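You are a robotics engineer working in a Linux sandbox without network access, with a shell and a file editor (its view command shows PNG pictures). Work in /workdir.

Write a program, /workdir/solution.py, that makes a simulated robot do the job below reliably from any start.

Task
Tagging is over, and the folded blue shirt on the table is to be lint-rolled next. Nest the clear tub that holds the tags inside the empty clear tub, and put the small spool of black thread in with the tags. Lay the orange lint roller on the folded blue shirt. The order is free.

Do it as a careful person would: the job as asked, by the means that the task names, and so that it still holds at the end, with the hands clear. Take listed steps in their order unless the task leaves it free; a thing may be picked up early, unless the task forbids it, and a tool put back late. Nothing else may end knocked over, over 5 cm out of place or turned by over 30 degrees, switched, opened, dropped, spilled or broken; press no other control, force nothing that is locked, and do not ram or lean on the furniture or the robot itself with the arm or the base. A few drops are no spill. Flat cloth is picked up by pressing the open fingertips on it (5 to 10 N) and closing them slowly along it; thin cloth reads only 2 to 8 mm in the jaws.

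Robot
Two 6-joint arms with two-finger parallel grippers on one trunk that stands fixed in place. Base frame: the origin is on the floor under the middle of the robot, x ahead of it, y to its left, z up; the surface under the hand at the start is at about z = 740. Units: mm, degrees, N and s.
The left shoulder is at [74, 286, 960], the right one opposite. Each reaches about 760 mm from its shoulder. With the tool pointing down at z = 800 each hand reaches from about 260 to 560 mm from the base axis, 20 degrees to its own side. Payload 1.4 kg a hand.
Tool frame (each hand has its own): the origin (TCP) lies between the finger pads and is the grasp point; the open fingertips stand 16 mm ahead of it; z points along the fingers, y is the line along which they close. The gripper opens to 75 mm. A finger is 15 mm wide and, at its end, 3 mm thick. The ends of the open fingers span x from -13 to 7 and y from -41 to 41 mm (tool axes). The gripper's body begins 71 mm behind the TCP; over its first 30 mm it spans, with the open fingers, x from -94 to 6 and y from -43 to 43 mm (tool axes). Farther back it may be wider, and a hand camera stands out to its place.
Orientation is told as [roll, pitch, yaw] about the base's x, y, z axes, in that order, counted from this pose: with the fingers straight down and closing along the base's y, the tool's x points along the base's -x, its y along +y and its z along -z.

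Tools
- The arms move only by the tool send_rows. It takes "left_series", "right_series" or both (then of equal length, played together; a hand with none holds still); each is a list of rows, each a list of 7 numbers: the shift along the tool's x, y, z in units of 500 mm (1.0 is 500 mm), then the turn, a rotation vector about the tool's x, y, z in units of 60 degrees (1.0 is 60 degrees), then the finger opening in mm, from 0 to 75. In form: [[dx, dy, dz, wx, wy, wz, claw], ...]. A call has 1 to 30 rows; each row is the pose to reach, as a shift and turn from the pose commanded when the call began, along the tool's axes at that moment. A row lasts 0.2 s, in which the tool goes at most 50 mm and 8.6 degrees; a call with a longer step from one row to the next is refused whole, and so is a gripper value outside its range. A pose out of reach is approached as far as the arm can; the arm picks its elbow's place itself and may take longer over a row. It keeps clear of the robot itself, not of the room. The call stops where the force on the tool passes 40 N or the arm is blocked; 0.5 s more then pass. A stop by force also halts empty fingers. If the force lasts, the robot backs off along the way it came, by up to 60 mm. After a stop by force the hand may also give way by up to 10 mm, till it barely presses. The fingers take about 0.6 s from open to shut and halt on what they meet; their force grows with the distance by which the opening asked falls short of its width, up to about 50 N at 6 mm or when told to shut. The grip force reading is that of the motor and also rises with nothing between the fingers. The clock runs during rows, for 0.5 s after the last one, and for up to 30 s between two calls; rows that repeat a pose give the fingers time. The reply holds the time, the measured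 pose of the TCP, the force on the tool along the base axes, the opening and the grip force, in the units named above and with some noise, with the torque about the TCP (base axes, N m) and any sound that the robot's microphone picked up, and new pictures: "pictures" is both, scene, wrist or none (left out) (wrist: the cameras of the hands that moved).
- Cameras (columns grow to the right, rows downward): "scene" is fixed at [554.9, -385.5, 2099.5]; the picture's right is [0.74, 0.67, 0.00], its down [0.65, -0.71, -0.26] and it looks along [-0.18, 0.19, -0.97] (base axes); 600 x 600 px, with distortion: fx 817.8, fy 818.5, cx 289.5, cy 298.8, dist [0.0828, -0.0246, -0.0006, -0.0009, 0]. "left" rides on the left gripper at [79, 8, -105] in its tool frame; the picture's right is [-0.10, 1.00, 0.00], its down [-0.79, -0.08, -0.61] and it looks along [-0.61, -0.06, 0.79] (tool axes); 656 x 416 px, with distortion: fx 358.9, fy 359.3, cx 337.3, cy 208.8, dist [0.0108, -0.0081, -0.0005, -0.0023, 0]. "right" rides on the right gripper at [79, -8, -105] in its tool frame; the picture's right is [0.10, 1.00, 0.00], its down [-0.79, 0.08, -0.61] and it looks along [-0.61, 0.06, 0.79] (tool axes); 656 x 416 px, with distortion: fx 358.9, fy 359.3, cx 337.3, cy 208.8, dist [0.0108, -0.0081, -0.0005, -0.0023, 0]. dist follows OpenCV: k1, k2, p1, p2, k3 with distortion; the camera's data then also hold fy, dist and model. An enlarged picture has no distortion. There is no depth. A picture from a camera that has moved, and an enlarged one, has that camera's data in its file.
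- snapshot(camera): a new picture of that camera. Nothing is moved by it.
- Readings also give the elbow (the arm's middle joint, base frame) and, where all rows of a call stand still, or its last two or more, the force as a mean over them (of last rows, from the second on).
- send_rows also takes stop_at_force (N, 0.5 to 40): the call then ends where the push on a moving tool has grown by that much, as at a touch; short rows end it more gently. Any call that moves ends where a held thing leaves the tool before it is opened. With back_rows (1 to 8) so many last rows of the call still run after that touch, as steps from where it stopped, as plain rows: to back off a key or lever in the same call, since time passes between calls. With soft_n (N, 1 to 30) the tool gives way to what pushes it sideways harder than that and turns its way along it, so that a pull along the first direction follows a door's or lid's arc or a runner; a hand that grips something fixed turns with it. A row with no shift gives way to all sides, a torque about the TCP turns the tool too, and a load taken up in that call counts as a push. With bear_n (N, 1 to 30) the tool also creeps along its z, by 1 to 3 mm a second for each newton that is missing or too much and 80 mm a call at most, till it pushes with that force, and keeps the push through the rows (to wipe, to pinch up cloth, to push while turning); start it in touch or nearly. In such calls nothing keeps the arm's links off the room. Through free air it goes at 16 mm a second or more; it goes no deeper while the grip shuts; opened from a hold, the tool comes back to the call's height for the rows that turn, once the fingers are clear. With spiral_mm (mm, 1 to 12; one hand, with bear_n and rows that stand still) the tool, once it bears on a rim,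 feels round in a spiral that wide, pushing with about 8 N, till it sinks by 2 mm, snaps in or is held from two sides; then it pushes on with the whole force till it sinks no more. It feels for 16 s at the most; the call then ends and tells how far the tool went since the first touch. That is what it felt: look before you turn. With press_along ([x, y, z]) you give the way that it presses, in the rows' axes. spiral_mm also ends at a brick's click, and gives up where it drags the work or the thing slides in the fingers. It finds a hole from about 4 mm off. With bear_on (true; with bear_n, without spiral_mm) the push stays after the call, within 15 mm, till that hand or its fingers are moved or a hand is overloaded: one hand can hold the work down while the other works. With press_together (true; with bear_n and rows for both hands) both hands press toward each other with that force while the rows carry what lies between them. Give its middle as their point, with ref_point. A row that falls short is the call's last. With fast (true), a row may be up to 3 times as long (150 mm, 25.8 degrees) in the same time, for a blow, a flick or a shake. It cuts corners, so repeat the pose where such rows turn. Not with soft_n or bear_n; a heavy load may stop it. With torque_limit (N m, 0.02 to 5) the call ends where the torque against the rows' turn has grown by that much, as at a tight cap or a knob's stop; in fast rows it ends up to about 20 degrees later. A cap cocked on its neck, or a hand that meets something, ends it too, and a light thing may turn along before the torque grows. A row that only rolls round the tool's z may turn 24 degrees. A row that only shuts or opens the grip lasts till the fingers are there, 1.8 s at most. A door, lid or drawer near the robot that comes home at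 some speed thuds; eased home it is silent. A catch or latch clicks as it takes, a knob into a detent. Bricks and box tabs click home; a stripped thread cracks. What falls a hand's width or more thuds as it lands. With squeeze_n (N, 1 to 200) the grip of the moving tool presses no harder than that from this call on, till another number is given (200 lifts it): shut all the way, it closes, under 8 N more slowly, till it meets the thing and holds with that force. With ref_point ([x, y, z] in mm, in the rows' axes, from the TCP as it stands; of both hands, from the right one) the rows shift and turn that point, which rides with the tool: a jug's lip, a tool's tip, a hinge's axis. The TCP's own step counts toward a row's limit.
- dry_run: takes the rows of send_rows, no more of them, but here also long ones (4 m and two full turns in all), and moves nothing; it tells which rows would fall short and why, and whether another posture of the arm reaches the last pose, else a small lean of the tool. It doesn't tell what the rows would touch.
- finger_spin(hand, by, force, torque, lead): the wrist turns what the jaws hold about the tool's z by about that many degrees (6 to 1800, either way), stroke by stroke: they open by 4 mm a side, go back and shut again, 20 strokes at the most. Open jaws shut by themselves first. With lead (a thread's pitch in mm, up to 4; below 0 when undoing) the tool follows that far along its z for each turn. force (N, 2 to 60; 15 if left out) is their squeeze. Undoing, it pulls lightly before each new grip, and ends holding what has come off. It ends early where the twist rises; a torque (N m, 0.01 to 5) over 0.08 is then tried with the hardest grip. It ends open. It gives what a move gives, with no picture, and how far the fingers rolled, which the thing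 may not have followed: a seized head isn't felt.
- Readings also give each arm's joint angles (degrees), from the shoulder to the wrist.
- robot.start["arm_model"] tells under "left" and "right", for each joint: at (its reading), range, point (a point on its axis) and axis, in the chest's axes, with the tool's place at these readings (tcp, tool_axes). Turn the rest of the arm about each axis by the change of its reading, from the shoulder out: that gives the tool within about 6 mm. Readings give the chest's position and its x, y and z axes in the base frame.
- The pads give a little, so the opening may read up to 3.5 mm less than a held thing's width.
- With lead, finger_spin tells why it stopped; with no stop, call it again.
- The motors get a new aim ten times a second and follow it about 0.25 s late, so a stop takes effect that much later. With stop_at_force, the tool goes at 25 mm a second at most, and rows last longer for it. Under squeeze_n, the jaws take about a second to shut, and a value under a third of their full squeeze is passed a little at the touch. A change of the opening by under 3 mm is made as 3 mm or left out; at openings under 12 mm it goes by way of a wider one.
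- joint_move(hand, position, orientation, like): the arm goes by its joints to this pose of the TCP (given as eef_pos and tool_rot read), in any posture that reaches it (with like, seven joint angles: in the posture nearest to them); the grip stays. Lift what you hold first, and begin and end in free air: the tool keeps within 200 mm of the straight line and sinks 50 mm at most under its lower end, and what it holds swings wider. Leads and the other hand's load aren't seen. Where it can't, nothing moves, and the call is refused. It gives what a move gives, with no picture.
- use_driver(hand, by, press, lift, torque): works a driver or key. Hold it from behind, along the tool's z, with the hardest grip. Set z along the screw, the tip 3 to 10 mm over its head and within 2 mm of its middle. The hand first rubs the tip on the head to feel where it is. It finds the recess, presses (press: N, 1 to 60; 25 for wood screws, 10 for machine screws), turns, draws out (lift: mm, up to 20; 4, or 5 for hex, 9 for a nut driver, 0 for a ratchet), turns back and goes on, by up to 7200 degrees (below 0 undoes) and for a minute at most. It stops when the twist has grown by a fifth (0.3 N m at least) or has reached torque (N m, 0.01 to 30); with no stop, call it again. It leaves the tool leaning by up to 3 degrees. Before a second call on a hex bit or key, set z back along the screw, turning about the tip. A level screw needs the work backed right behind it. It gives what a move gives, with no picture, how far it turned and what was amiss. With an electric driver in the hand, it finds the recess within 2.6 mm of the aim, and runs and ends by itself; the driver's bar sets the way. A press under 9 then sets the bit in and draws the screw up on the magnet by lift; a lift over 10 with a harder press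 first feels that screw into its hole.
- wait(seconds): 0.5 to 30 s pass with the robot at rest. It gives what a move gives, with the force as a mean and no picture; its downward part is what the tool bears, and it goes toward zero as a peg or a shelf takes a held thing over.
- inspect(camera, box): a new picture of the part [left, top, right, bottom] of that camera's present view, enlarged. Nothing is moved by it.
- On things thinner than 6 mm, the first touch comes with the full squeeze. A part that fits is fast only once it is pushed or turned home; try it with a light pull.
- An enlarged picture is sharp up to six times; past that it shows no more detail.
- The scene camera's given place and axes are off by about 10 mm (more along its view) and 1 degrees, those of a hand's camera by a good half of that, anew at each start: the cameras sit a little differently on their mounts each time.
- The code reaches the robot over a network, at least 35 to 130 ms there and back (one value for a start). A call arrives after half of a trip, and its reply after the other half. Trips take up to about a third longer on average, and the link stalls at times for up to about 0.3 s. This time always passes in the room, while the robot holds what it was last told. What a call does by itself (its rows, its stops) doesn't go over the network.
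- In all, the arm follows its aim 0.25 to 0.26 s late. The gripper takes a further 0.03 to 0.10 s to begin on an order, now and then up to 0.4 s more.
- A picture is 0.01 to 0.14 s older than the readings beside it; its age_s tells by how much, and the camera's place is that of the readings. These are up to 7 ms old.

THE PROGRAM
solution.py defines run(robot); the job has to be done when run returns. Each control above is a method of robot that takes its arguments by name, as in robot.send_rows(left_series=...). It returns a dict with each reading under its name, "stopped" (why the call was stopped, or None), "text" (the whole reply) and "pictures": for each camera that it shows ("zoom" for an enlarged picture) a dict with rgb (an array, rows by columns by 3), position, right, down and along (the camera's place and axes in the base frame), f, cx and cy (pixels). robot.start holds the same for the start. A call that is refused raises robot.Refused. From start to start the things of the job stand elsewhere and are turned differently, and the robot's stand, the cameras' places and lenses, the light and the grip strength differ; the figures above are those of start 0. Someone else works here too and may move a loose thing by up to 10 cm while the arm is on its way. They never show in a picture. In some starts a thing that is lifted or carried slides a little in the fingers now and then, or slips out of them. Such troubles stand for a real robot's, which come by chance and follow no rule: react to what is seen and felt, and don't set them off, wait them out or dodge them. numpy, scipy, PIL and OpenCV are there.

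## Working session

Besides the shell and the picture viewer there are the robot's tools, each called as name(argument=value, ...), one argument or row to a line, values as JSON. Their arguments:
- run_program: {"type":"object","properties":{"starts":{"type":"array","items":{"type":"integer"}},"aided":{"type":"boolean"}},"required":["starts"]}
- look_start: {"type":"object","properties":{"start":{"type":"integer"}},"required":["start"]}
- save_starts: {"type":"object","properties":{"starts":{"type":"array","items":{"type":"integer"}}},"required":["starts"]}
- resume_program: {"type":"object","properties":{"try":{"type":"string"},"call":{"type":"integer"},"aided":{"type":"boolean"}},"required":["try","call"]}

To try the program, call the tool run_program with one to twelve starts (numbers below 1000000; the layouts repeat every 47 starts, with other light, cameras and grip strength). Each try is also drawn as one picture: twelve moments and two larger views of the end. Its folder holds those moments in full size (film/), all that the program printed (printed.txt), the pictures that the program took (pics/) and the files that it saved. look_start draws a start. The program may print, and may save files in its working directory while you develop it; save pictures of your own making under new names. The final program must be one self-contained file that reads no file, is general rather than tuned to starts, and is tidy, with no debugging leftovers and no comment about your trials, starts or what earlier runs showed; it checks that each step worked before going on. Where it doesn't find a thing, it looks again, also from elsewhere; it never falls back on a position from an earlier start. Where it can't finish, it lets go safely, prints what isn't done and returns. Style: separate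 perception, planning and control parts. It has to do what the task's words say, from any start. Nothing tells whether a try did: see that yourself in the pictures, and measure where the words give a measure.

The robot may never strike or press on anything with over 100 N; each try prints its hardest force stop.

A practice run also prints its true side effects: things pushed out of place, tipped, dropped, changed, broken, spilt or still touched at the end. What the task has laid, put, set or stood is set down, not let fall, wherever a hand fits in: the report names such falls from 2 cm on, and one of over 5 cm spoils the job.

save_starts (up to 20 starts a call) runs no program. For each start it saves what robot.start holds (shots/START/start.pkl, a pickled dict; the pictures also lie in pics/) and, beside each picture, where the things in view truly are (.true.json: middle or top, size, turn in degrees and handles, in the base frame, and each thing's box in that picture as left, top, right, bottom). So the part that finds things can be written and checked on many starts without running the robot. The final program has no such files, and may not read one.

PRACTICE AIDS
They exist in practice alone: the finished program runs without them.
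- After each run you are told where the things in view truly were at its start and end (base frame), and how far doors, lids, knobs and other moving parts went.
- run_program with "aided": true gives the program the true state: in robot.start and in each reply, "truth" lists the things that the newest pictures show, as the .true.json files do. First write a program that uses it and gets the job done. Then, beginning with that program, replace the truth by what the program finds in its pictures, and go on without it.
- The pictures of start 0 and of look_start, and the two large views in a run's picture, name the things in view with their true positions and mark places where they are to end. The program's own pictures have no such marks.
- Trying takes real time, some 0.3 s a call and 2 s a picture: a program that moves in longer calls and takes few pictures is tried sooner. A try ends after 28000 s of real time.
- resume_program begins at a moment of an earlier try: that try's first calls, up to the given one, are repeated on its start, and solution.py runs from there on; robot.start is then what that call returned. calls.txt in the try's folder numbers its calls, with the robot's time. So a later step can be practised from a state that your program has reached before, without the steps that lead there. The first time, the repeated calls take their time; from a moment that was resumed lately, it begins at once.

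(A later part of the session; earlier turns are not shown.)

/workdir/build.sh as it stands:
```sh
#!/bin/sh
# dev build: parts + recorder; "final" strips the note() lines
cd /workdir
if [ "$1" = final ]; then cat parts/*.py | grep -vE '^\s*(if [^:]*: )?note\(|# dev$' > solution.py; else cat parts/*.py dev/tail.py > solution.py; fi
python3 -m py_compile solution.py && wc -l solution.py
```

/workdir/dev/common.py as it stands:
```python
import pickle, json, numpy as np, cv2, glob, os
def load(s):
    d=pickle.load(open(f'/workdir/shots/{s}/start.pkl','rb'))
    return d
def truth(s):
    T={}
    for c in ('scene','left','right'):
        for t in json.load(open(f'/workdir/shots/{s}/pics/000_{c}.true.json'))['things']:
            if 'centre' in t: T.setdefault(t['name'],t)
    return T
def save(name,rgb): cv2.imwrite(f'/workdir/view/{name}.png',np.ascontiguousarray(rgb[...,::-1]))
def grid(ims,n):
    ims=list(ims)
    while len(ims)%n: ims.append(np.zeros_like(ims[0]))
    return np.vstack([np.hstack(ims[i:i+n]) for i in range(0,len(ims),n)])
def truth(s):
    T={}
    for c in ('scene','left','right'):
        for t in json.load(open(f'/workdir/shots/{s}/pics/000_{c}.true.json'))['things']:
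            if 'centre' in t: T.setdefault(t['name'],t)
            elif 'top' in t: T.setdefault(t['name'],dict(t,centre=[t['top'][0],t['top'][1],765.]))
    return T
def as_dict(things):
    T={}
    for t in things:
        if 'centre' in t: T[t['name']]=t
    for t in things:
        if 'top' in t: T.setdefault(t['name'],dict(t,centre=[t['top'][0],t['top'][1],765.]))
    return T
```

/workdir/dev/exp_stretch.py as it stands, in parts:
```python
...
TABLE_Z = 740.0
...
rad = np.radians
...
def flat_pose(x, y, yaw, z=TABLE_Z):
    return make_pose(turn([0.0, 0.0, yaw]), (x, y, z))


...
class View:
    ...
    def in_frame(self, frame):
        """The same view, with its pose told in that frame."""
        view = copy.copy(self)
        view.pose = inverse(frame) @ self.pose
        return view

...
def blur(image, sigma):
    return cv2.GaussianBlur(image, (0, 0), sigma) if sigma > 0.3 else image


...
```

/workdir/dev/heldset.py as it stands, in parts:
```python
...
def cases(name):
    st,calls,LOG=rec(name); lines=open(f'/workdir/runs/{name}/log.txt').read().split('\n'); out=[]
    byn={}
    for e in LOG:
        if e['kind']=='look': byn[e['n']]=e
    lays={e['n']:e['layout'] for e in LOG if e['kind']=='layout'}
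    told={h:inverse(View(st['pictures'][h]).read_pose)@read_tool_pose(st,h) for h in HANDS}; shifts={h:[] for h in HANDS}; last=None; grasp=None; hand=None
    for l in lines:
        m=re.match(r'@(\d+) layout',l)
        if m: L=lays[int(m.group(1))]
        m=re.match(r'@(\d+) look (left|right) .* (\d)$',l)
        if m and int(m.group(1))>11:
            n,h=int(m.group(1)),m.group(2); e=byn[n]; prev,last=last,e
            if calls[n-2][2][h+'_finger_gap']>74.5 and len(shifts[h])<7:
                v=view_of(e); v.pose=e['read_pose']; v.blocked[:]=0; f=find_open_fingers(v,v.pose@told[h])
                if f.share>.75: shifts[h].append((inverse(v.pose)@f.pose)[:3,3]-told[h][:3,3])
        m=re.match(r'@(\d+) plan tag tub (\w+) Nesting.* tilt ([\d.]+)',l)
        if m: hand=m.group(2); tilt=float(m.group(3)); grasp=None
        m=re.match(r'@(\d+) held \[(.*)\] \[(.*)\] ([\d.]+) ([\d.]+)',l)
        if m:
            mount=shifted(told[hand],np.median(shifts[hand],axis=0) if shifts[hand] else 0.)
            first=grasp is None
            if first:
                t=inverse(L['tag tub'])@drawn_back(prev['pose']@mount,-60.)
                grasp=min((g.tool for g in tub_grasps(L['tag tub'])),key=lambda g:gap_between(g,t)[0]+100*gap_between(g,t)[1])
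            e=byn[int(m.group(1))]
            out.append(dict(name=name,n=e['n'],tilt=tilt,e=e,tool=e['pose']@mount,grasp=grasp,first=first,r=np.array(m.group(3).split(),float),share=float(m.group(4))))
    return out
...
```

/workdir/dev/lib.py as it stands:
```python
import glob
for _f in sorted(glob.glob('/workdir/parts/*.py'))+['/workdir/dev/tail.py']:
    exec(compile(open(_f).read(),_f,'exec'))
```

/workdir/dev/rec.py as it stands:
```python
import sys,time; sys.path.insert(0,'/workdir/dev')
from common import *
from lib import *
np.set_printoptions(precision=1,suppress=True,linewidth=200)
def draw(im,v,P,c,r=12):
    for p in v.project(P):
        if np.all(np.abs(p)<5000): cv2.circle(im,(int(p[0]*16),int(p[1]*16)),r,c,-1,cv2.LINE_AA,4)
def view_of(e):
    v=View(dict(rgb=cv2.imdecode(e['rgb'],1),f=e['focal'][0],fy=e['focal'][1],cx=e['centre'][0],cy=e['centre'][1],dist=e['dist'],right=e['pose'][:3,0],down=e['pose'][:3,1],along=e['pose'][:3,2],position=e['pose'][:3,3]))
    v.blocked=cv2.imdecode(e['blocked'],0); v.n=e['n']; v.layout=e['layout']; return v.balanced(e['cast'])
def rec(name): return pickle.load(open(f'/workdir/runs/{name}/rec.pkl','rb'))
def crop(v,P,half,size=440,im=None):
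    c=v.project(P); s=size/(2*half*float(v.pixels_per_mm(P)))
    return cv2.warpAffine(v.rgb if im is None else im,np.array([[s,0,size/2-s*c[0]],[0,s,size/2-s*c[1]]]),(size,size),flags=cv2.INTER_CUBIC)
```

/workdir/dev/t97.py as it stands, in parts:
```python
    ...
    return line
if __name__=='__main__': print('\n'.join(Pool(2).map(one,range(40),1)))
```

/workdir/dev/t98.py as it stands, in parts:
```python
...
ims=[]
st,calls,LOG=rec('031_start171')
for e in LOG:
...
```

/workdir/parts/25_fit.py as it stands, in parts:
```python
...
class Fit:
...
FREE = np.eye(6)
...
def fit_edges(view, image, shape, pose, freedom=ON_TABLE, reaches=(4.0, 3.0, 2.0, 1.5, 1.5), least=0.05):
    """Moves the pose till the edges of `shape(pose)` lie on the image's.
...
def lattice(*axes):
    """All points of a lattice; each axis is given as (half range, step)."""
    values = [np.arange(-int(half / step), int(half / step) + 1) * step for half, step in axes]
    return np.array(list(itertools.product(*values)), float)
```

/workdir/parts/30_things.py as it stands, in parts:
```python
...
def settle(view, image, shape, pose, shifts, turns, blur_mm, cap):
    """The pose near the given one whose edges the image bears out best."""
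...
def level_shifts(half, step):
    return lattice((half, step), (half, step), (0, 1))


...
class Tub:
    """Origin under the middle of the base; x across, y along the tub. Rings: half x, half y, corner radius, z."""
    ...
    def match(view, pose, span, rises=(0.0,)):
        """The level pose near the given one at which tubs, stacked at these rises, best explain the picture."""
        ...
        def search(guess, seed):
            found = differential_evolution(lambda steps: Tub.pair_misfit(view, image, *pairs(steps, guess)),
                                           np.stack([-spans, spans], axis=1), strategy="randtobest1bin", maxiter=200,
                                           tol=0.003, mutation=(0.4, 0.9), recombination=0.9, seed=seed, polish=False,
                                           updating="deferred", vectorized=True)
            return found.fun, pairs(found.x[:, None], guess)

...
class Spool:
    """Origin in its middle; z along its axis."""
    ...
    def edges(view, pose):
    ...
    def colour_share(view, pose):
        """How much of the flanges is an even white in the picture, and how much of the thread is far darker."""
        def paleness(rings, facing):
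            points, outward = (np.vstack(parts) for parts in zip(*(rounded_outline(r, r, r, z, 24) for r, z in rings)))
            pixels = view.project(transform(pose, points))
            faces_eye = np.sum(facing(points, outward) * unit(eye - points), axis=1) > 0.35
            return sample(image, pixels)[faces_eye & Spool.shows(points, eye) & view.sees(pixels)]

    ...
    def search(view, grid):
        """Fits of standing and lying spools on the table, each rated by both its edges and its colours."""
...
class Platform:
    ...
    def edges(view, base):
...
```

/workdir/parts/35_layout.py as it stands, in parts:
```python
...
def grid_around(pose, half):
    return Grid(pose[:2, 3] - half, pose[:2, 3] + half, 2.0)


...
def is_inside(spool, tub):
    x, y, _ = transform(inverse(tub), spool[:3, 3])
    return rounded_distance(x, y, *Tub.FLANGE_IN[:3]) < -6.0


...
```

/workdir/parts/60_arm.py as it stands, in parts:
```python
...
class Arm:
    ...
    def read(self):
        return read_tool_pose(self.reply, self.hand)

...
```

View /workdir/view/a.png

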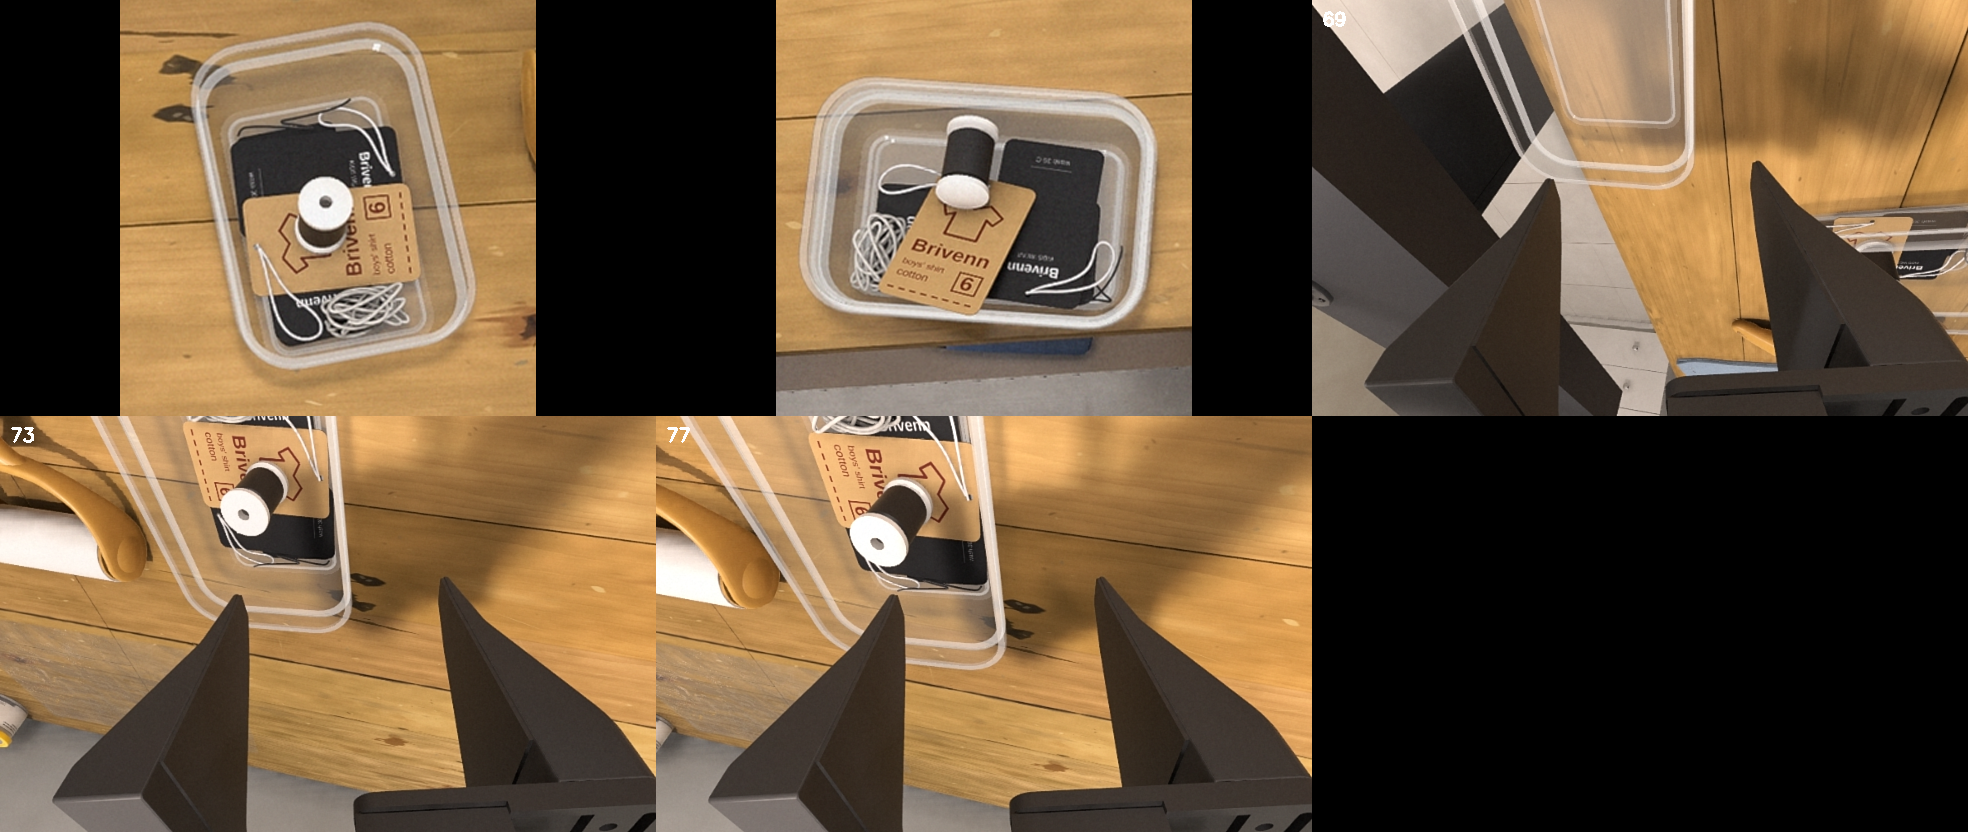

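```bash
cd /workdir; cat > dev/t99.py <<'E'
from rec import *
import re
ims=[]
for name in ('031_start171','030_start157','030_start156'):
    st,calls,LOG=rec(name)
    ns=[int(m) for m in re.findall(r'@(\d+) held',open(f'/workdir/runs/{name}/log.txt').read())][-4:]
    for e in LOG:
        if e['kind']=='look' and e['n'] in ns:
            im=view_of(e).rgb.copy(); cv2.putText(im,'%s %d'%(name[-3:],e['n']),(10,25),0,.6,(255,255,255),2); ims.append(cv2.resize(im,None,fx=.7,fy=.7,interpolation=cv2.INTER_AREA))
save('a',grid(ims,4))
E
cd dev; python3 t99.py; grep -E "plan tag|held|seated|down|move" ../runs/030_start157/log.txt | cut -c1-200| sed -n 4,30p
```

```text
@34 down [-1.6 -1.0 -2.8] 24.8 (-0.30 -0.20 2.40)
@47 plan tag tub left Nesting True 0.01 5.5 tilt 13.0 [326.6 -49.8 787.6] [449.4 47.1 740.0] (819.0 819.0 880.0)
@57   move [0.3 2.1 -0.3] 0.30
@58   move [-0.6 -0.8 -0.6] 0.23
@62 held [-1.5 0.2 -1.1] [-0.1 -1.1 0.3] 0.98 0.97
@64   move [-1.5 1.9 -3.6] 0.67
@65   move [-0.1 -1.1 -1.9] 0.43
@66 down [1.0 -2.2 -1.6] 5.3 (-1.10 0.80 1.60)
@79 plan tag tub left Nesting False 0.02 5.5 tilt 13.0 [404.3 81.5 787.6] [547.5 217.5 761.5] (880.0 882.0 882.0 882.0)
@83 plan tag tub left Nesting False 0.02 5.5 tilt 13.0 [404.3 81.5 787.6] [545.7 217.5 761.5] (880.0 882.0 882.0 882.0)
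@93   move [-0.1 0.2 -0.8] 0.12
@94   move [-0.8 0.8 -0.3] 0.44
@98 held [0.1 -0.2 -3.4] [0.7 0.3 0.1] 0.70 0.95
@103 held [-1.1 0.1 -2.2] [1.1 0.4 -0.3] 0.69 0.96
@106 held [-1.3 -0.2 -1.5] [1.4 0.3 -0.2] 0.72 0.99
@107   move [-2.0 0.1 -1.7] 0.61
@108   move [0.1 0.2 0.8] 0.14
@109 down [0.3 -1.8 -0.3] 5.3 (-0.80 -0.30 0.70)
@111 held [-0.2 -0.1 -3.0] [0.8 0.3 -0.2] 0.74 0.98
@111 seated [1.5 -2.1 -1.0] 0.76
@134   move [-0.4 0.6 2.7] 0.17
@135   move [-0.6 0.5 -1.2] 0.27
@146 down [2.5 -1.3 2.0] 27.9 (-1.10 1.10 2.10)
@147 down [0.9 -0.9 0.3] 27.9 (0.10 1.20 4.5)
```

View /workdir/view/a.png

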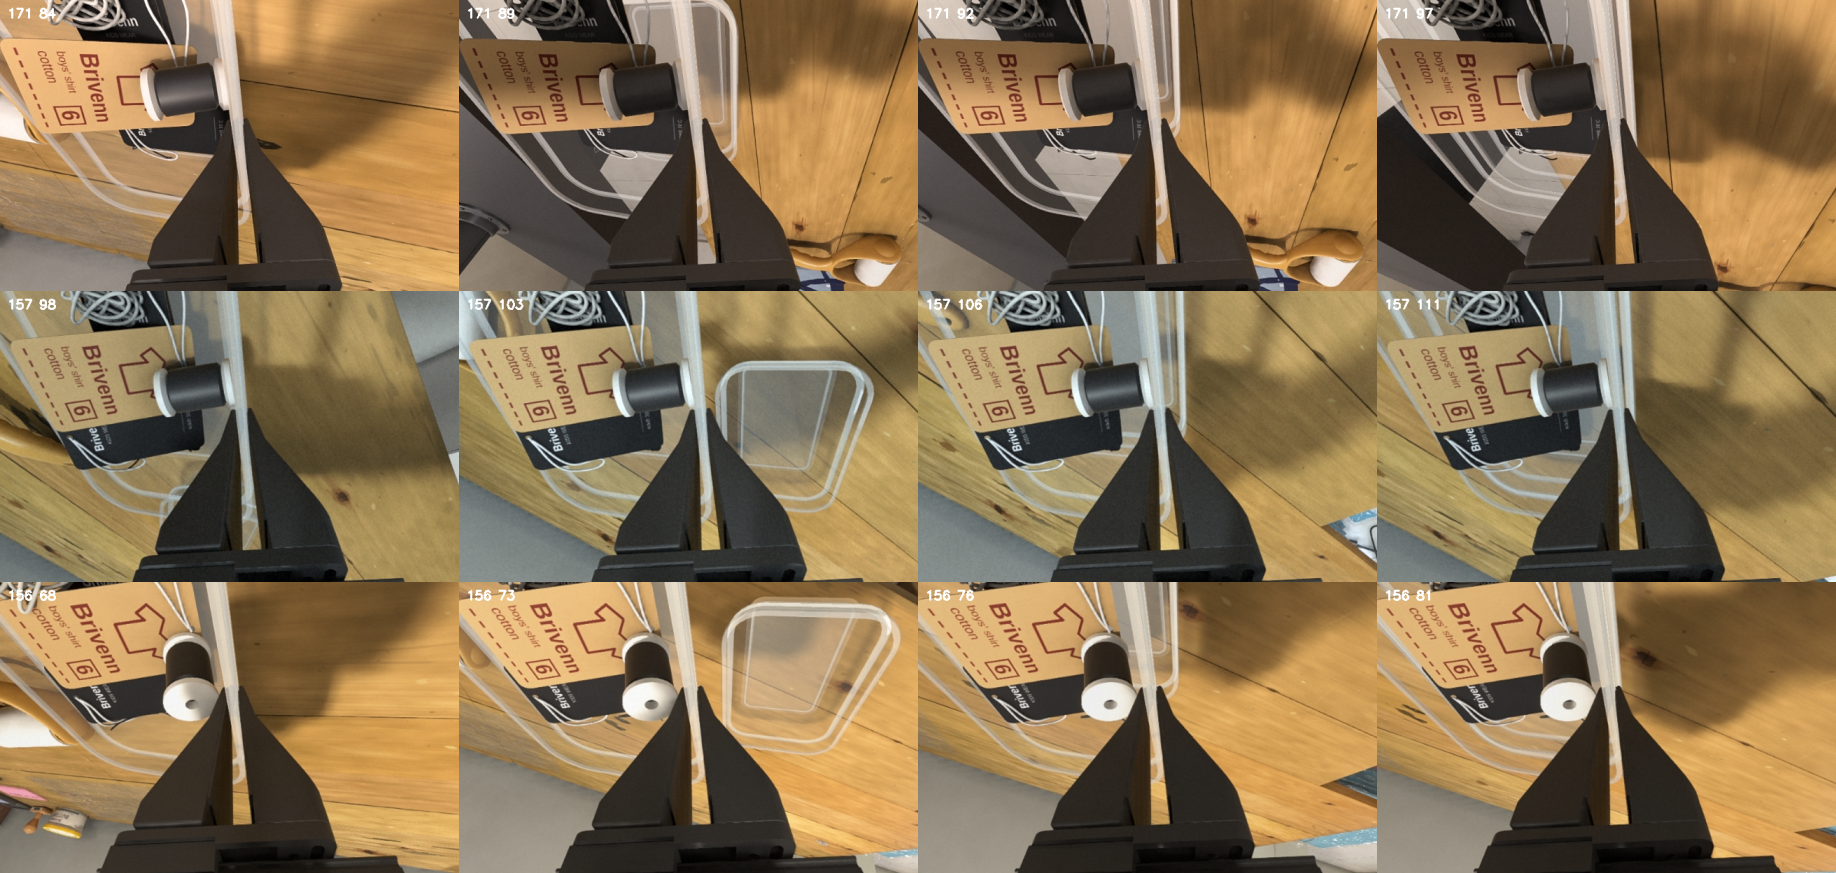

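```bash
cd /workdir; sed -n 78,84p runs/031_start171/calls.txt; head -3 runs/031_start171/calls.txt; cat dev/tail.py | head -50; cd dev; python3 - <<'E'
from rec import *
st,calls,LOG=rec('031_start171')
for n in (79,80,81,82):
    k,a,r=calls[n-1]; print(n,k,{x:(np.round(y,3).tolist() if 'series' in x else y) for x,y in a.items()},r['left_eef_pos'],r['left_ft_force'],r['left_finger_gap'],r['left_grip_force'])
E
```

```text
78 120.6 s send_rows
79 121.9 s send_rows
80 123.3 s send_rows
81 125.2 s send_rows
82 127.2 s send_rows
83 128.3 s wait
84 128.5 s snapshot
1 1.5 s joint_move
2 3.0 s joint_move
3 3.1 s inspect


# ---- development only ----
import pickle as _pickle, time as _time, traceback as _traceback
_LOG = []; _ROBOT = [None]; _OUT = [None]
def _fmt(x):
    if isinstance(x, (float, np.floating)): return '%.2f' % x if abs(x) < 3 else '%.1f' % x
    if isinstance(x, np.ndarray): return '[' + ' '.join('%.1f' % v for v in x.ravel()) + ']'
    if isinstance(x, (list, tuple)): return '(' + ' '.join(_fmt(v) for v in x) + ')'
    if isinstance(x, dict): return '{' + ', '.join(f'{k}: {_fmt(v)}' for k, v in x.items()) + '}'
    return str(x)
def note(*a, view=None, layout=None, seen=None):
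    n = len(_ROBOT[0].calls) if _ROBOT[0] else 0
    print(f'@{n}', *[_fmt(x) for x in a], file=_OUT[0], flush=True)
    if view is not None and _ROBOT[0]:
        _LOG.append(dict(n=n, kind=a[0], rgb=cv2.imencode('.png', view.rgb)[1], pose=view.pose, seen=seen, read_pose=view.read_pose, focal=view.focal, centre=view.centre, dist=view.dist,
                         blocked=cv2.imencode('.png', view.blocked)[1], cast=np.median(np.log(view.rgb[::16, ::16] + 8.0) - view.log_rgb[::16, ::16], axis=(0, 1)),
                         layout=layout and {k: getattr(v, 'outline', v) for k, v in layout.items()}))
class _Rec:
    def __init__(s, r): s.r = r; s.start = r.start; s.Refused = r.Refused; s.calls = []
    def __getattr__(s, n):
        def f(**k):
            out = getattr(s.r, n)(**k)
            s.calls.append((n, k, {key: v for key, v in out.items() if key != 'pictures'})); return out
        return f
_run = run
def run(robot):
    _ROBOT[0] = rec = _Rec(robot); t = _time.time(); _OUT[0] = open('log.txt', 'w')
    try: _run(rec)
    except Exception: print(_traceback.format_exc())
    finally:
        print('real %.0f s, cpu %.0f s' % (_time.time() - t, _time.process_time())); _pickle.dump((rec.start, rec.calls, _LOG), open('rec.pkl', 'wb'))
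79 send_rows {'left_series': [[-0.007, -0.009, 0.02, 0.004, -0.016, -0.005, 29.5], [-0.011, -0.011, 0.038, 0.007, -0.02, -0.011, 29.5], [-0.011, -0.011, 0.038, 0.007, -0.02, -0.011, 29.5]]} [483.5, -8.9, 820.9] [-4.9, 3.5, 1.0] 29.4 0.1
80 send_rows {'left_series': [[-0.001, -0.001, 0.024, 0.003, -0.004, 0.0, 29.5], [0.001, 0.001, 0.048, 0.002, -0.002, -0.001, 29.5], [0.003, 0.002, 0.072, 0.001, -0.001, -0.002, 29.5], [0.003, 0.002, 0.072, 0.001, -0.001, -0.002, 29.5]]} [488.4, -14.6, 786.0] [-4.5, 2.4, 0.5] 29.4 0.1
81 send_rows {'left_series': [[0.0, 0.0, 0.0, 0.0, 0.0, 0.0, 0.0]], 'squeeze_n': 35.0} [489.8, -15.0, 785.2] [-4.7, 2.9, 0.7] 5.4 38.5
82 send_rows {'left_series': [[-0.012, -0.019, -0.047, 0.021, -0.013, 0.013, 0.0], [-0.014, -0.024, -0.067, 0.02, -0.009, 0.013, 0.0], [-0.016, -0.029, -0.088, 0.019, -0.006, 0.014, 0.0], [-0.016, -0.029, -0.088, 0.019, -0.006, 0.014, 0.0]]} [488.6, -14.7, 816.0] [-6.1, 3.6, -2.4] 5.1 36.2
```

```bash
cd /workdir; cat > dev/exp_close.py <<'E'
import numpy as np, cv2
MODE='MODE_HERE'
def run(robot):
    ims=[]
    def snap(t):
        im=robot.snapshot(camera='left')['pictures']['left']['rgb'].copy(); cv2.putText(im,t,(10,25),0,.7,(255,255,255),2); ims.append(cv2.resize(im,None,fx=.7,fy=.7,interpolation=cv2.INTER_AREA))
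    def go(rows,**k):
        r=robot.send_rows(left_series=rows,**k); print(r['time'],r['left_eef_pos'],r['left_ft_force'],r['left_finger_gap'],r['left_grip_force']); return r
    Z=[0.]*6
    snap('before')
    if MODE=='plain': go([Z+[0]],squeeze_n=35.)
    if MODE=='slow': go([Z+[0]],squeeze_n=5.); snap('soft'); go([Z+[0]],squeeze_n=35.)
    if MODE=='rows': go([Z+[g] for g in (24,19,15,12,8.5,5)],squeeze_n=35.); snap('soft'); go([Z+[0]],squeeze_n=35.)
    snap('shut')
    go([[-0.012,-0.019,-0.047,0.021,-0.013,0.013,0.0],[-0.014,-0.024,-0.067,0.02,-0.009,0.013,0.0],[-0.016,-0.029,-0.088,0.019,-0.006,0.014,0.0],[-0.016,-0.029,-0.088,0.019,-0.006,0.014,0.0]])
    snap('lifted')
    cv2.imwrite('/workdir/view/close_%s.png'%MODE,np.hstack(ims+[0*ims[0]]*(4-len(ims)))[...,::-1])
E
sed s/MODE_HERE/plain/ dev/exp_close.py > solution.py
```

```text
(no output)
```

resume_program(
  try="031_start171",
  call=80,
)

```text
start 171: the program ran to its end; ended at 127 s after 5 calls; force stops 0; side effects: tag tub is still touched; thread black is still touched; picture: runs/032_start171/film.png
truly, at the start (base frame, mm): tag tub middle [493.0, -71.0, 765.0], turned 97.0 degrees; lower plastic tub top [302.0, 140.0, 742.0], turned 173.0 degrees; thread spool middle [288.0, -325.0, 761.0], turned -90.0 degrees; tag tub top [493.0, -71.0, 742.0], turned 97.0 degrees; lint roller middle [467.0, -240.0, 763.0], turned -90.0 degrees; folded blue shirt middle [403.0, -481.0, 742.0], its own corners [[510.0, -437.0, 741.0], [518.0, -489.0, 741.0], [484.0, -393.0, 742.0], [508.0, -538.0, 743.0]], 30% lying open; shirt button middle [350.0, -489.0, 744.0], turned -81.0 degrees; shirt button middle [447.0, -474.0, 746.0], turned -81.0 degrees; lower plastic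 tub middle [302.0, 140.0, 765.0], turned 173.0 degrees; sticky roll middle [552.0, -240.0, 763.0], turned to -5.9 degrees (shut 0.0, open 360.0); hank of tag string middle [440.0, -87.0, 753.0]; strung brown hang tag middle [482.0, -73.0, 747.0], turned 2.0 degrees; bare black tag card middle [473.0, -62.0, 745.0], turned 100.0 degrees; bare black tag card middle [475.0, -62.0, 746.0], turned 96.0 degrees; bare black tag card middle [474.0, -63.0, 743.0], turned 97.0 degrees; tag string middle [452.0, -45.0, 748.0]
truly, at the end (base frame, mm): tag tub middle [491.0, -69.0, 790.0], turned 98.0 degrees; lower plastic tub top [302.0, 140.0, 742.0], turned 173.0 degrees; thread spool middle [499.0, -42.0, 792.0], turned 2.0 degrees; tag tub top [491.0, -68.0, 766.0], turned 98.0 degrees; lint roller middle [467.0, -240.0, 763.0], turned -90.0 degrees; folded blue shirt middle [403.0, -481.0, 742.0], its own corners [[510.0, -437.0, 741.0], [518.0, -489.0, 741.0], [484.0, -393.0, 742.0], [508.0, -538.0, 743.0]], 30% lying open; tag string middle [451.0, -60.0, 771.0]; strung brown hang tag middle [482.0, -87.0, 791.0], turned 3.0 degrees; strung black hang tag middle [518.0, -86.0, 792.0], turned -175.0 degrees; bare black tag card middle [510.0, -80.0, 767.0], turned 97.0 degrees; bare black tag card middle [488.0, -84.0, 767.0], turned 97.0 degrees; bare black tag card middle [482.0, -85.0, 768.0], turned 97.0 degrees; bare black tag card middle [484.0, -87.0, 769.0], turned 97.0 degrees; hank of tag string middle [444.0, -101.0, 776.0]; tag string middle [542.0, -105.0, 805.0]; sticky roll middle [552.0, -240.0, 763.0], turned to -5.9 degrees (shut 0.0, open 360.0)
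truly, parts that move: sticky roll turns from 0 (shut) to 360 (open) degrees: -5.9 at the start, -5.9 to -5.9 on the way, -5.9 at the end
125.1 [489.9, -15.1, 785.3] [-5.0, 3.4, 0.9] 5.4 38.4
127.2 [487.4, -14.0, 814.2] [-7.5, 4.2, -1.8] 5.4 36.0
```

```bash
cd /workdir; sed s/MODE_HERE/slow/ dev/exp_close.py > solution.py
```

```text
(no output)
```

resume_program(
  try="031_start171",
  call=80,
)

```text
start 171: the program ran to its end; ended at 129 s after 7 calls; force stops 0; side effects: tag tub is still touched; picture: runs/033_start171/film.png
truly, at the start (base frame, mm): tag tub middle [493.0, -71.0, 765.0], turned 97.0 degrees; lower plastic tub top [302.0, 140.0, 742.0], turned 173.0 degrees; thread spool middle [288.0, -325.0, 761.0], turned -90.0 degrees; tag tub top [493.0, -71.0, 742.0], turned 97.0 degrees; lint roller middle [467.0, -240.0, 763.0], turned -90.0 degrees; folded blue shirt middle [403.0, -481.0, 742.0], its own corners [[510.0, -437.0, 741.0], [518.0, -489.0, 741.0], [484.0, -393.0, 742.0], [508.0, -538.0, 743.0]], 30% lying open; shirt button middle [350.0, -489.0, 744.0], turned -81.0 degrees; shirt button middle [447.0, -474.0, 746.0], turned -81.0 degrees; lower plastic tub middle [302.0, 140.0, 765.0], turned 173.0 degrees; sticky roll middle [552.0, -240.0, 763.0], turned to -5.9 degrees (shut 0.0, open 360.0); hank of tag string middle [440.0, -87.0, 753.0]; strung brown hang tag middle [482.0, -73.0, 747.0], turned 2.0 degrees; bare black tag card middle [473.0, -62.0, 745.0], turned 100.0 degrees; bare black tag card middle [475.0, -62.0, 746.0], turned 96.0 degrees; bare black tag card middle [474.0, -63.0, 743.0], turned 97.0 degrees; tag string middle [452.0, -45.0, 748.0]
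truly, at the end (base frame, mm): tag tub middle [490.0, -68.0, 792.0], turned 98.0 degrees; lower plastic tub top [302.0, 140.0, 742.0], turned 173.0 degrees; thread spool middle [484.0, -66.0, 796.0], turned -64.0 degrees; tag tub top [489.0, -67.0, 769.0], turned 98.0 degrees; lint roller middle [467.0, -240.0, 763.0], turned -90.0 degrees; folded blue shirt middle [403.0, -481.0, 742.0], its own corners [[510.0, -437.0, 741.0], [518.0, -489.0, 741.0], [484.0, -393.0, 742.0], [508.0, -538.0, 743.0]], 30% lying open; bare black tag card middle [500.0, -54.0, 770.0], turned 98.0 degrees; tag string middle [449.0, -42.0, 776.0]; bare black tag card middle [471.0, -58.0, 773.0], turned 97.0 degrees; bare black tag card middle [469.0, -58.0, 772.0], turned 100.0 degrees; strung brown hang tag middle [478.0, -69.0, 774.0], turned 3.0 degrees; strung black hang tag middle [512.0, -64.0, 773.0], turned -177.0 degrees; length of tag string middle [549.0, -51.0, 770.0]; hank of tag string middle [436.0, -84.0, 780.0]; tag string middle [537.0, -89.0, 771.0]; sticky roll middle [552.0, -240.0, 763.0], turned to -5.9 degrees (shut 0.0, open 360.0)
truly, parts that move: sticky roll turns from 0 (shut) to 360 (open) degrees: -5.9 at the start, -5.9 to -5.9 on the way, -5.9 at the end
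126.2 [489.8, -14.7, 784.9] [-6.5, 4.1, 0.9] 5.9 9.1
127.7 [489.8, -14.7, 784.9] [-6.4, 4.7, 0.2] 5.4 33.3
129.3 [486.5, -14.8, 814.9] [0.3, 0.1, -2.5] 5.4 33.2
```

```bash
cd /workdir; sed s/MODE_HERE/rows/ dev/exp_close.py > solution.py
```

```text
(no output)
```

resume_program(
  try="031_start171",
  call=80,
)

```text
start 171: the program ran to its end; ended at 130 s after 7 calls; force stops 0; side effects: tag tub is still touched; picture: runs/034_start171/film.png
truly, at the start (base frame, mm): tag tub middle [493.0, -71.0, 765.0], turned 97.0 degrees; lower plastic tub top [302.0, 140.0, 742.0], turned 173.0 degrees; thread spool middle [288.0, -325.0, 761.0], turned -90.0 degrees; tag tub top [493.0, -71.0, 742.0], turned 97.0 degrees; lint roller middle [467.0, -240.0, 763.0], turned -90.0 degrees; folded blue shirt middle [403.0, -481.0, 742.0], its own corners [[510.0, -437.0, 741.0], [518.0, -489.0, 741.0], [484.0, -393.0, 742.0], [508.0, -538.0, 743.0]], 30% lying open; shirt button middle [350.0, -489.0, 744.0], turned -81.0 degrees; shirt button middle [447.0, -474.0, 746.0], turned -81.0 degrees; lower plastic tub middle [302.0, 140.0, 765.0], turned 173.0 degrees; sticky roll middle [552.0, -240.0, 763.0], turned to -5.9 degrees (shut 0.0, open 360.0); hank of tag string middle [440.0, -87.0, 753.0]; strung brown hang tag middle [482.0, -73.0, 747.0], turned 2.0 degrees; bare black tag card middle [473.0, -62.0, 745.0], turned 100.0 degrees; bare black tag card middle [475.0, -62.0, 746.0], turned 96.0 degrees; bare black tag card middle [474.0, -63.0, 743.0], turned 97.0 degrees; tag string middle [452.0, -45.0, 748.0]
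truly, at the end (base frame, mm): tag tub middle [491.0, -67.0, 794.0], turned 98.0 degrees; lower plastic tub top [302.0, 140.0, 742.0], turned 173.0 degrees; thread spool middle [485.0, -65.0, 798.0], turned -65.0 degrees; tag tub top [491.0, -67.0, 771.0], turned 98.0 degrees; lint roller middle [467.0, -240.0, 763.0], turned -90.0 degrees; folded blue shirt middle [403.0, -481.0, 742.0], its own corners [[510.0, -437.0, 741.0], [518.0, -489.0, 741.0], [484.0, -393.0, 742.0], [508.0, -538.0, 743.0]], 30% lying open; bare black tag card middle [501.0, -54.0, 772.0], turned 98.0 degrees; tag string middle [450.0, -42.0, 777.0]; bare black tag card middle [473.0, -58.0, 775.0], turned 96.0 degrees; bare black tag card middle [471.0, -58.0, 773.0], turned 100.0 degrees; strung brown hang tag middle [480.0, -69.0, 776.0], turned 3.0 degrees; strung black hang tag middle [513.0, -64.0, 775.0], turned -177.0 degrees; length of tag string middle [550.0, -53.0, 771.0]; hank of tag string middle [438.0, -84.0, 782.0]; tag string middle [539.0, -89.0, 773.0]; sticky roll middle [552.0, -240.0, 763.0], turned to -5.9 degrees (shut 0.0, open 360.0)
truly, parts that move: sticky roll turns from 0 (shut) to 360 (open) degrees: -5.9 at the start, -5.9 to -5.9 on the way, -5.9 at the end
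126.5 [490.1, -13.9, 783.0] [-10.5, 6.0, 1.0] 5.9 4.8
128.2 [489.9, -15.5, 783.3] [2.0, -1.0, 1.0] 5.4 36.6
129.8 [488.6, -14.2, 813.6] [7.6, -4.5, -3.5] 5.4 36.7
```

```bash
cd /workdir; ./build.sh; python3 -c "
import cv2,numpy as np
cv2.imwrite('view/a.png',np.vstack([cv2.imread('view/close_%s.png'%m) for m in ('plain','slow','rows')]))"
```

```text
2666 solution.py
```

View /workdir/view/a.png

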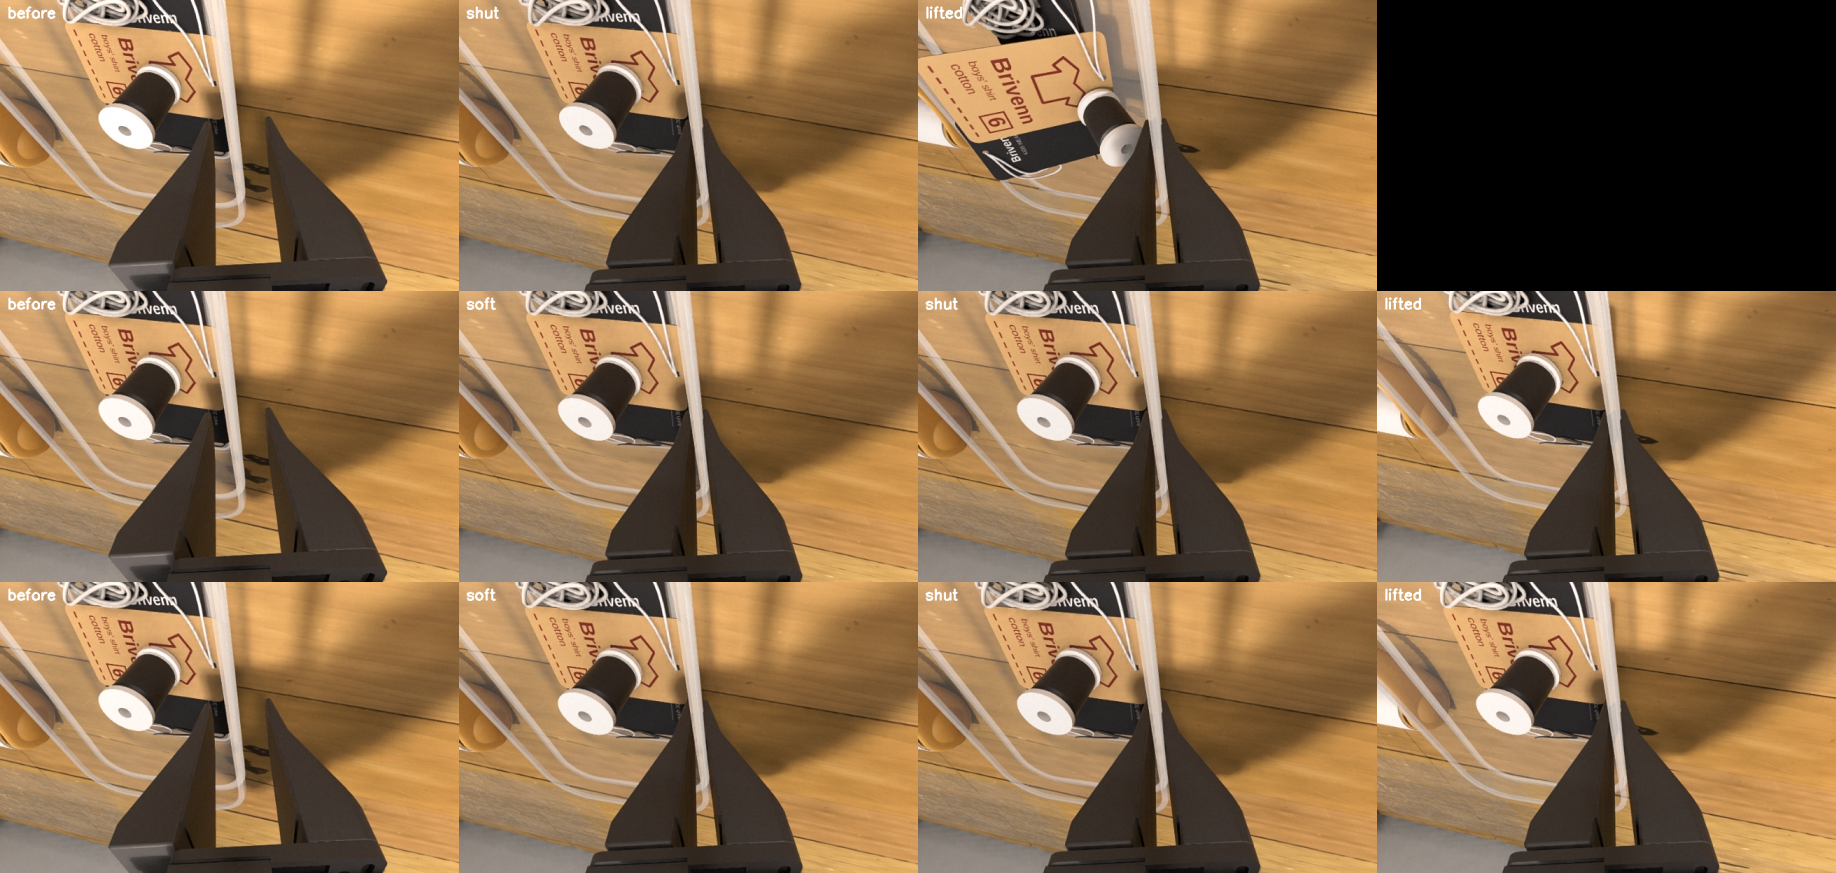

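```bash
cd /workdir; sed -e s/MODE_HERE/plain/ -e "s/    snap('shut')/    snap('shut'); go([Z+[0]]*8)/" dev/exp_close.py > solution.py
```

```text
(no output)
```

resume_program(
  try="031_start171",
  call=80,
)

```text
start 171: the program ran to its end; ended at 129 s after 6 calls; force stops 0; side effects: tag tub is still touched; picture: runs/035_start171/film.png
truly, at the start (base frame, mm): tag tub middle [493.0, -71.0, 765.0], turned 97.0 degrees; lower plastic tub top [302.0, 140.0, 742.0], turned 173.0 degrees; thread spool middle [288.0, -325.0, 761.0], turned -90.0 degrees; tag tub top [493.0, -71.0, 742.0], turned 97.0 degrees; lint roller middle [467.0, -240.0, 763.0], turned -90.0 degrees; folded blue shirt middle [403.0, -481.0, 742.0], its own corners [[510.0, -437.0, 741.0], [518.0, -489.0, 741.0], [484.0, -393.0, 742.0], [508.0, -538.0, 743.0]], 30% lying open; shirt button middle [350.0, -489.0, 744.0], turned -81.0 degrees; shirt button middle [447.0, -474.0, 746.0], turned -81.0 degrees; lower plastic tub middle [302.0, 140.0, 765.0], turned 173.0 degrees; sticky roll middle [552.0, -240.0, 763.0], turned to -5.9 degrees (shut 0.0, open 360.0); hank of tag string middle [440.0, -87.0, 753.0]; strung brown hang tag middle [482.0, -73.0, 747.0], turned 2.0 degrees; bare black tag card middle [473.0, -62.0, 745.0], turned 100.0 degrees; bare black tag card middle [475.0, -62.0, 746.0], turned 96.0 degrees; bare black tag card middle [474.0, -63.0, 743.0], turned 97.0 degrees; tag string middle [452.0, -45.0, 748.0]
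truly, at the end (base frame, mm): tag tub middle [489.0, -67.0, 793.0], turned 98.0 degrees; lower plastic tub top [302.0, 140.0, 742.0], turned 173.0 degrees; thread spool middle [483.0, -65.0, 797.0], turned -65.0 degrees; tag tub top [489.0, -67.0, 770.0], turned 98.0 degrees; lint roller middle [467.0, -240.0, 763.0], turned -90.0 degrees; folded blue shirt middle [403.0, -481.0, 742.0], its own corners [[510.0, -437.0, 741.0], [518.0, -489.0, 741.0], [484.0, -393.0, 742.0], [508.0, -538.0, 743.0]], 30% lying open; bare black tag card middle [499.0, -54.0, 771.0], turned 98.0 degrees; tag string middle [448.0, -42.0, 776.0]; bare black tag card middle [471.0, -58.0, 774.0], turned 97.0 degrees; bare black tag card middle [469.0, -58.0, 772.0], turned 100.0 degrees; strung brown hang tag middle [478.0, -69.0, 775.0], turned 3.0 degrees; strung black hang tag middle [512.0, -64.0, 774.0], turned -177.0 degrees; length of tag string middle [548.0, -53.0, 770.0]; hank of tag string middle [436.0, -84.0, 781.0]; tag string middle [537.0, -89.0, 773.0]; lower plastic tub middle [302.0, 140.0, 765.0], turned 173.0 degrees
truly, parts that move: sticky roll turns from 0 (shut) to 360 (open) degrees: -5.9 at the start, -5.9 to -5.9 on the way, -5.9 at the end
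125.1 [489.9, -15.1, 785.3] [-5.0, 3.4, 0.9] 5.4 38.4
127.5 [490.0, -15.2, 785.3] [-4.8, 4.0, 0.2] 5.4 38.9
128.9 [486.3, -14.1, 814.4] [-2.5, 2.0, -2.7] 5.4 38.9
```

```bash
cd /workdir; ./build.sh; python3 - <<'E'
import glob,re
for f in sorted(glob.glob('/workdir/runs/0[23]*/log.txt')):
    L=open(f).read().split('\n'); on=False; gaps=[]; out=[]
    for l in L:
        if ' plan ' in l:
            if len(gaps)>1 and max(gaps)-min(gaps)>.35 : out.append((name,gaps))
            name=l.split()[2]; gaps=[]
        m=re.match(r'@\d+ gap ([\d.]+)',l)
        if m: gaps.append(float(m.group(1)))
    if len(gaps)>1 and max(gaps)-min(gaps)>.35 : out.append((name,gaps))
    if out and f.split('/')[-2][:3] not in ('021','023','026','028'): print(f.split('/')[-2],out)
E
```

```text
2666 solution.py
020_start17 [('roller', [25.3, 25.8, 25.6])]
024_start50 [('roller', [26.5, 26.2, 25.8])]
024_start56 [('roller', [25.1, 25.1, 24.6])]
024_start57 [('roller', [8.1, 8.1, 5.0])]
024_start73 [('roller', [7.0, 7.0, 4.9])]
024_start85 [('roller', [6.5, 6.5, 6.1])]
027_start108 [('roller', [27.0, 26.9, 26.4])]
029_start146 [('tag', [5.1, 5.1, 4.9, 4.6])]
029_start148 [('roller', [6.9, 6.9, 6.3])]
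029_start152 [('tag', [5.2, 4.2, 4.2, 4.2, 4.2])]
030_start152 [('tag', [5.2, 4.1]), ('roller', [25.6, 25.6, 25.2])]
030_start160 [('roller', [26.3, 26.3, 25.9])]
031_start164 [('spool', [25.4, 24.8, 24.8, 24.8])]
031_start172 [('tag', [4.9, 5.3, 5.3, 5.3])]
```

```bash
cd /workdir; grep -n "def settle" -A12 parts/30_things.py; grep -n "def yaw_turns" -B4 -A3 parts/30_things.py; cat > dev/t100.py <<'E'
from rec import *
import glob
from multiprocessing import Pool
def propped(view,pose):
    shape=lambda at: Spool.edges(view,at); image=view.paleness()
    pose=settle(view,image,shape,pose,level_shifts(6.,1.),rad(lattice((30,10),(30,10),(0,1))),.8,.4)
    fit=fit_edges(view,blur(image,.7),shape,pose,FREE*[1,1,.3,1,1,1],(2.,1.5,1.5,1.),.12)
    fit.share+=.4*(Spool.colour_share(view,fit.pose)-.6); return fit
def one(name):
    st,calls,LOG=rec(name); out=[]; es=[e for e in LOG if e['kind']=='layout']
    for e,lab in ((es[0],'no'),(es[-1],'in')):
        if 'tag tub' not in e['layout']: continue
        v=view_of(e); tub=e['layout']['tag tub']; floor=tub@flat_pose(0,0,0,Tub.TAGS_Z-TABLE_Z); w=v.in_frame(floor)
        fits=sorted([f for f in Spool.search(w,grid_around(np.eye(4),120.)) if is_inside(floor@f.pose,tub)],key=lambda f:-f.share)
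        if lab=='in' and fits[0].share>.9: continue
        t=time.time(); p=max((propped(w,f.pose) for f in fits[:3]),key=lambda f:f.share,default=Fit(np.eye(4)))
        out.append((lab,name[4:].replace('start',''),round(fits[0].share if fits else 0,2),round(p.share,2),round(time.time()-t,1)))
    return out
if __name__=='__main__':
    R=sum(Pool(2).map(one,[f.split('/')[-2] for f in sorted(glob.glob('/workdir/runs/0[23]*/rec.pkl')) if f.split('/')[-2][:3] in ('020','024','027','029','030','031')],1),[])
    print('IN',[r[1:] for r in R if r[0]=='in']); print('NO',sorted([tuple(map(float,r[2:4])) for r in R if r[0]=='no'],key=lambda r:-r[1])[:16])
E
cd dev; time python3 t100.py
```

```text
64:def settle(view, image, shape, pose, shifts, turns, blur_mm, cap):
65-    """The pose near the given one whose edges the image bears out best."""
66-    edges = shape(pose)
67-    skip = max(1, len(edges.points) // 110)
68-    poses = poses_around(pose, shifts, turns)
69-    blur_px = max(1.0, blur_mm * float(view.pixels_per_mm(pose[:3, 3])))
70-    return poses[np.argmax(edge_evidence(view, image, edges.part(np.s_[::skip]), poses, blur_px, cap))]
71-
72-
73-def changes(values, usable, lag):
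74-    """The change along the last axis over `lag` samples, where both are usable."""
75-    return (values[..., lag:] - values[..., :-lag]) * (usable[..., lag:] & usable[..., :-lag])
76-
78-def level_shifts(half, step):
79-    return lattice((half, step), (half, step), (0, 1))
80-
81-
82:def yaw_turns(half_degrees, step_degrees):
83-    return rad(lattice((0, 1), (0, 1), (half_degrees, step_degrees)))
84-
85-
IN [('6', np.float64(0.78), np.float64(0.83), 1.2), ('146', np.float64(0.79), np.float64(0.95), 1.2), ('152', np.float64(0.7), np.float64(1.06), 1.2), ('152', np.float64(0.68), np.float64(0.88), 1.3), ('156', np.float64(0.56), np.float64(0.57), 1.2), ('157', np.float64(0.7), np.float64(0.92), 1.2), ('171', np.float64(0.63), np.float64(0.92), 1.3), ('172', np.float64(0.89), np.float64(1.13), 1.3)]
NO [(0.54, 0.66), (0.52, 0.65), (0.56, 0.63), (0.6, 0.63), (0.43, 0.61), (0.45, 0.6), (0.51, 0.6), (0.67, 0.59), (0.52, 0.59), (0.59, 0.59), (0.47, 0.58), (0.45, 0.58), (0.56, 0.57), (0.6, 0.57), (0.58, 0.56), (0.48, 0.56)]
real	4m2.812s
user	7m48.722s
sys	0m11.752s
```

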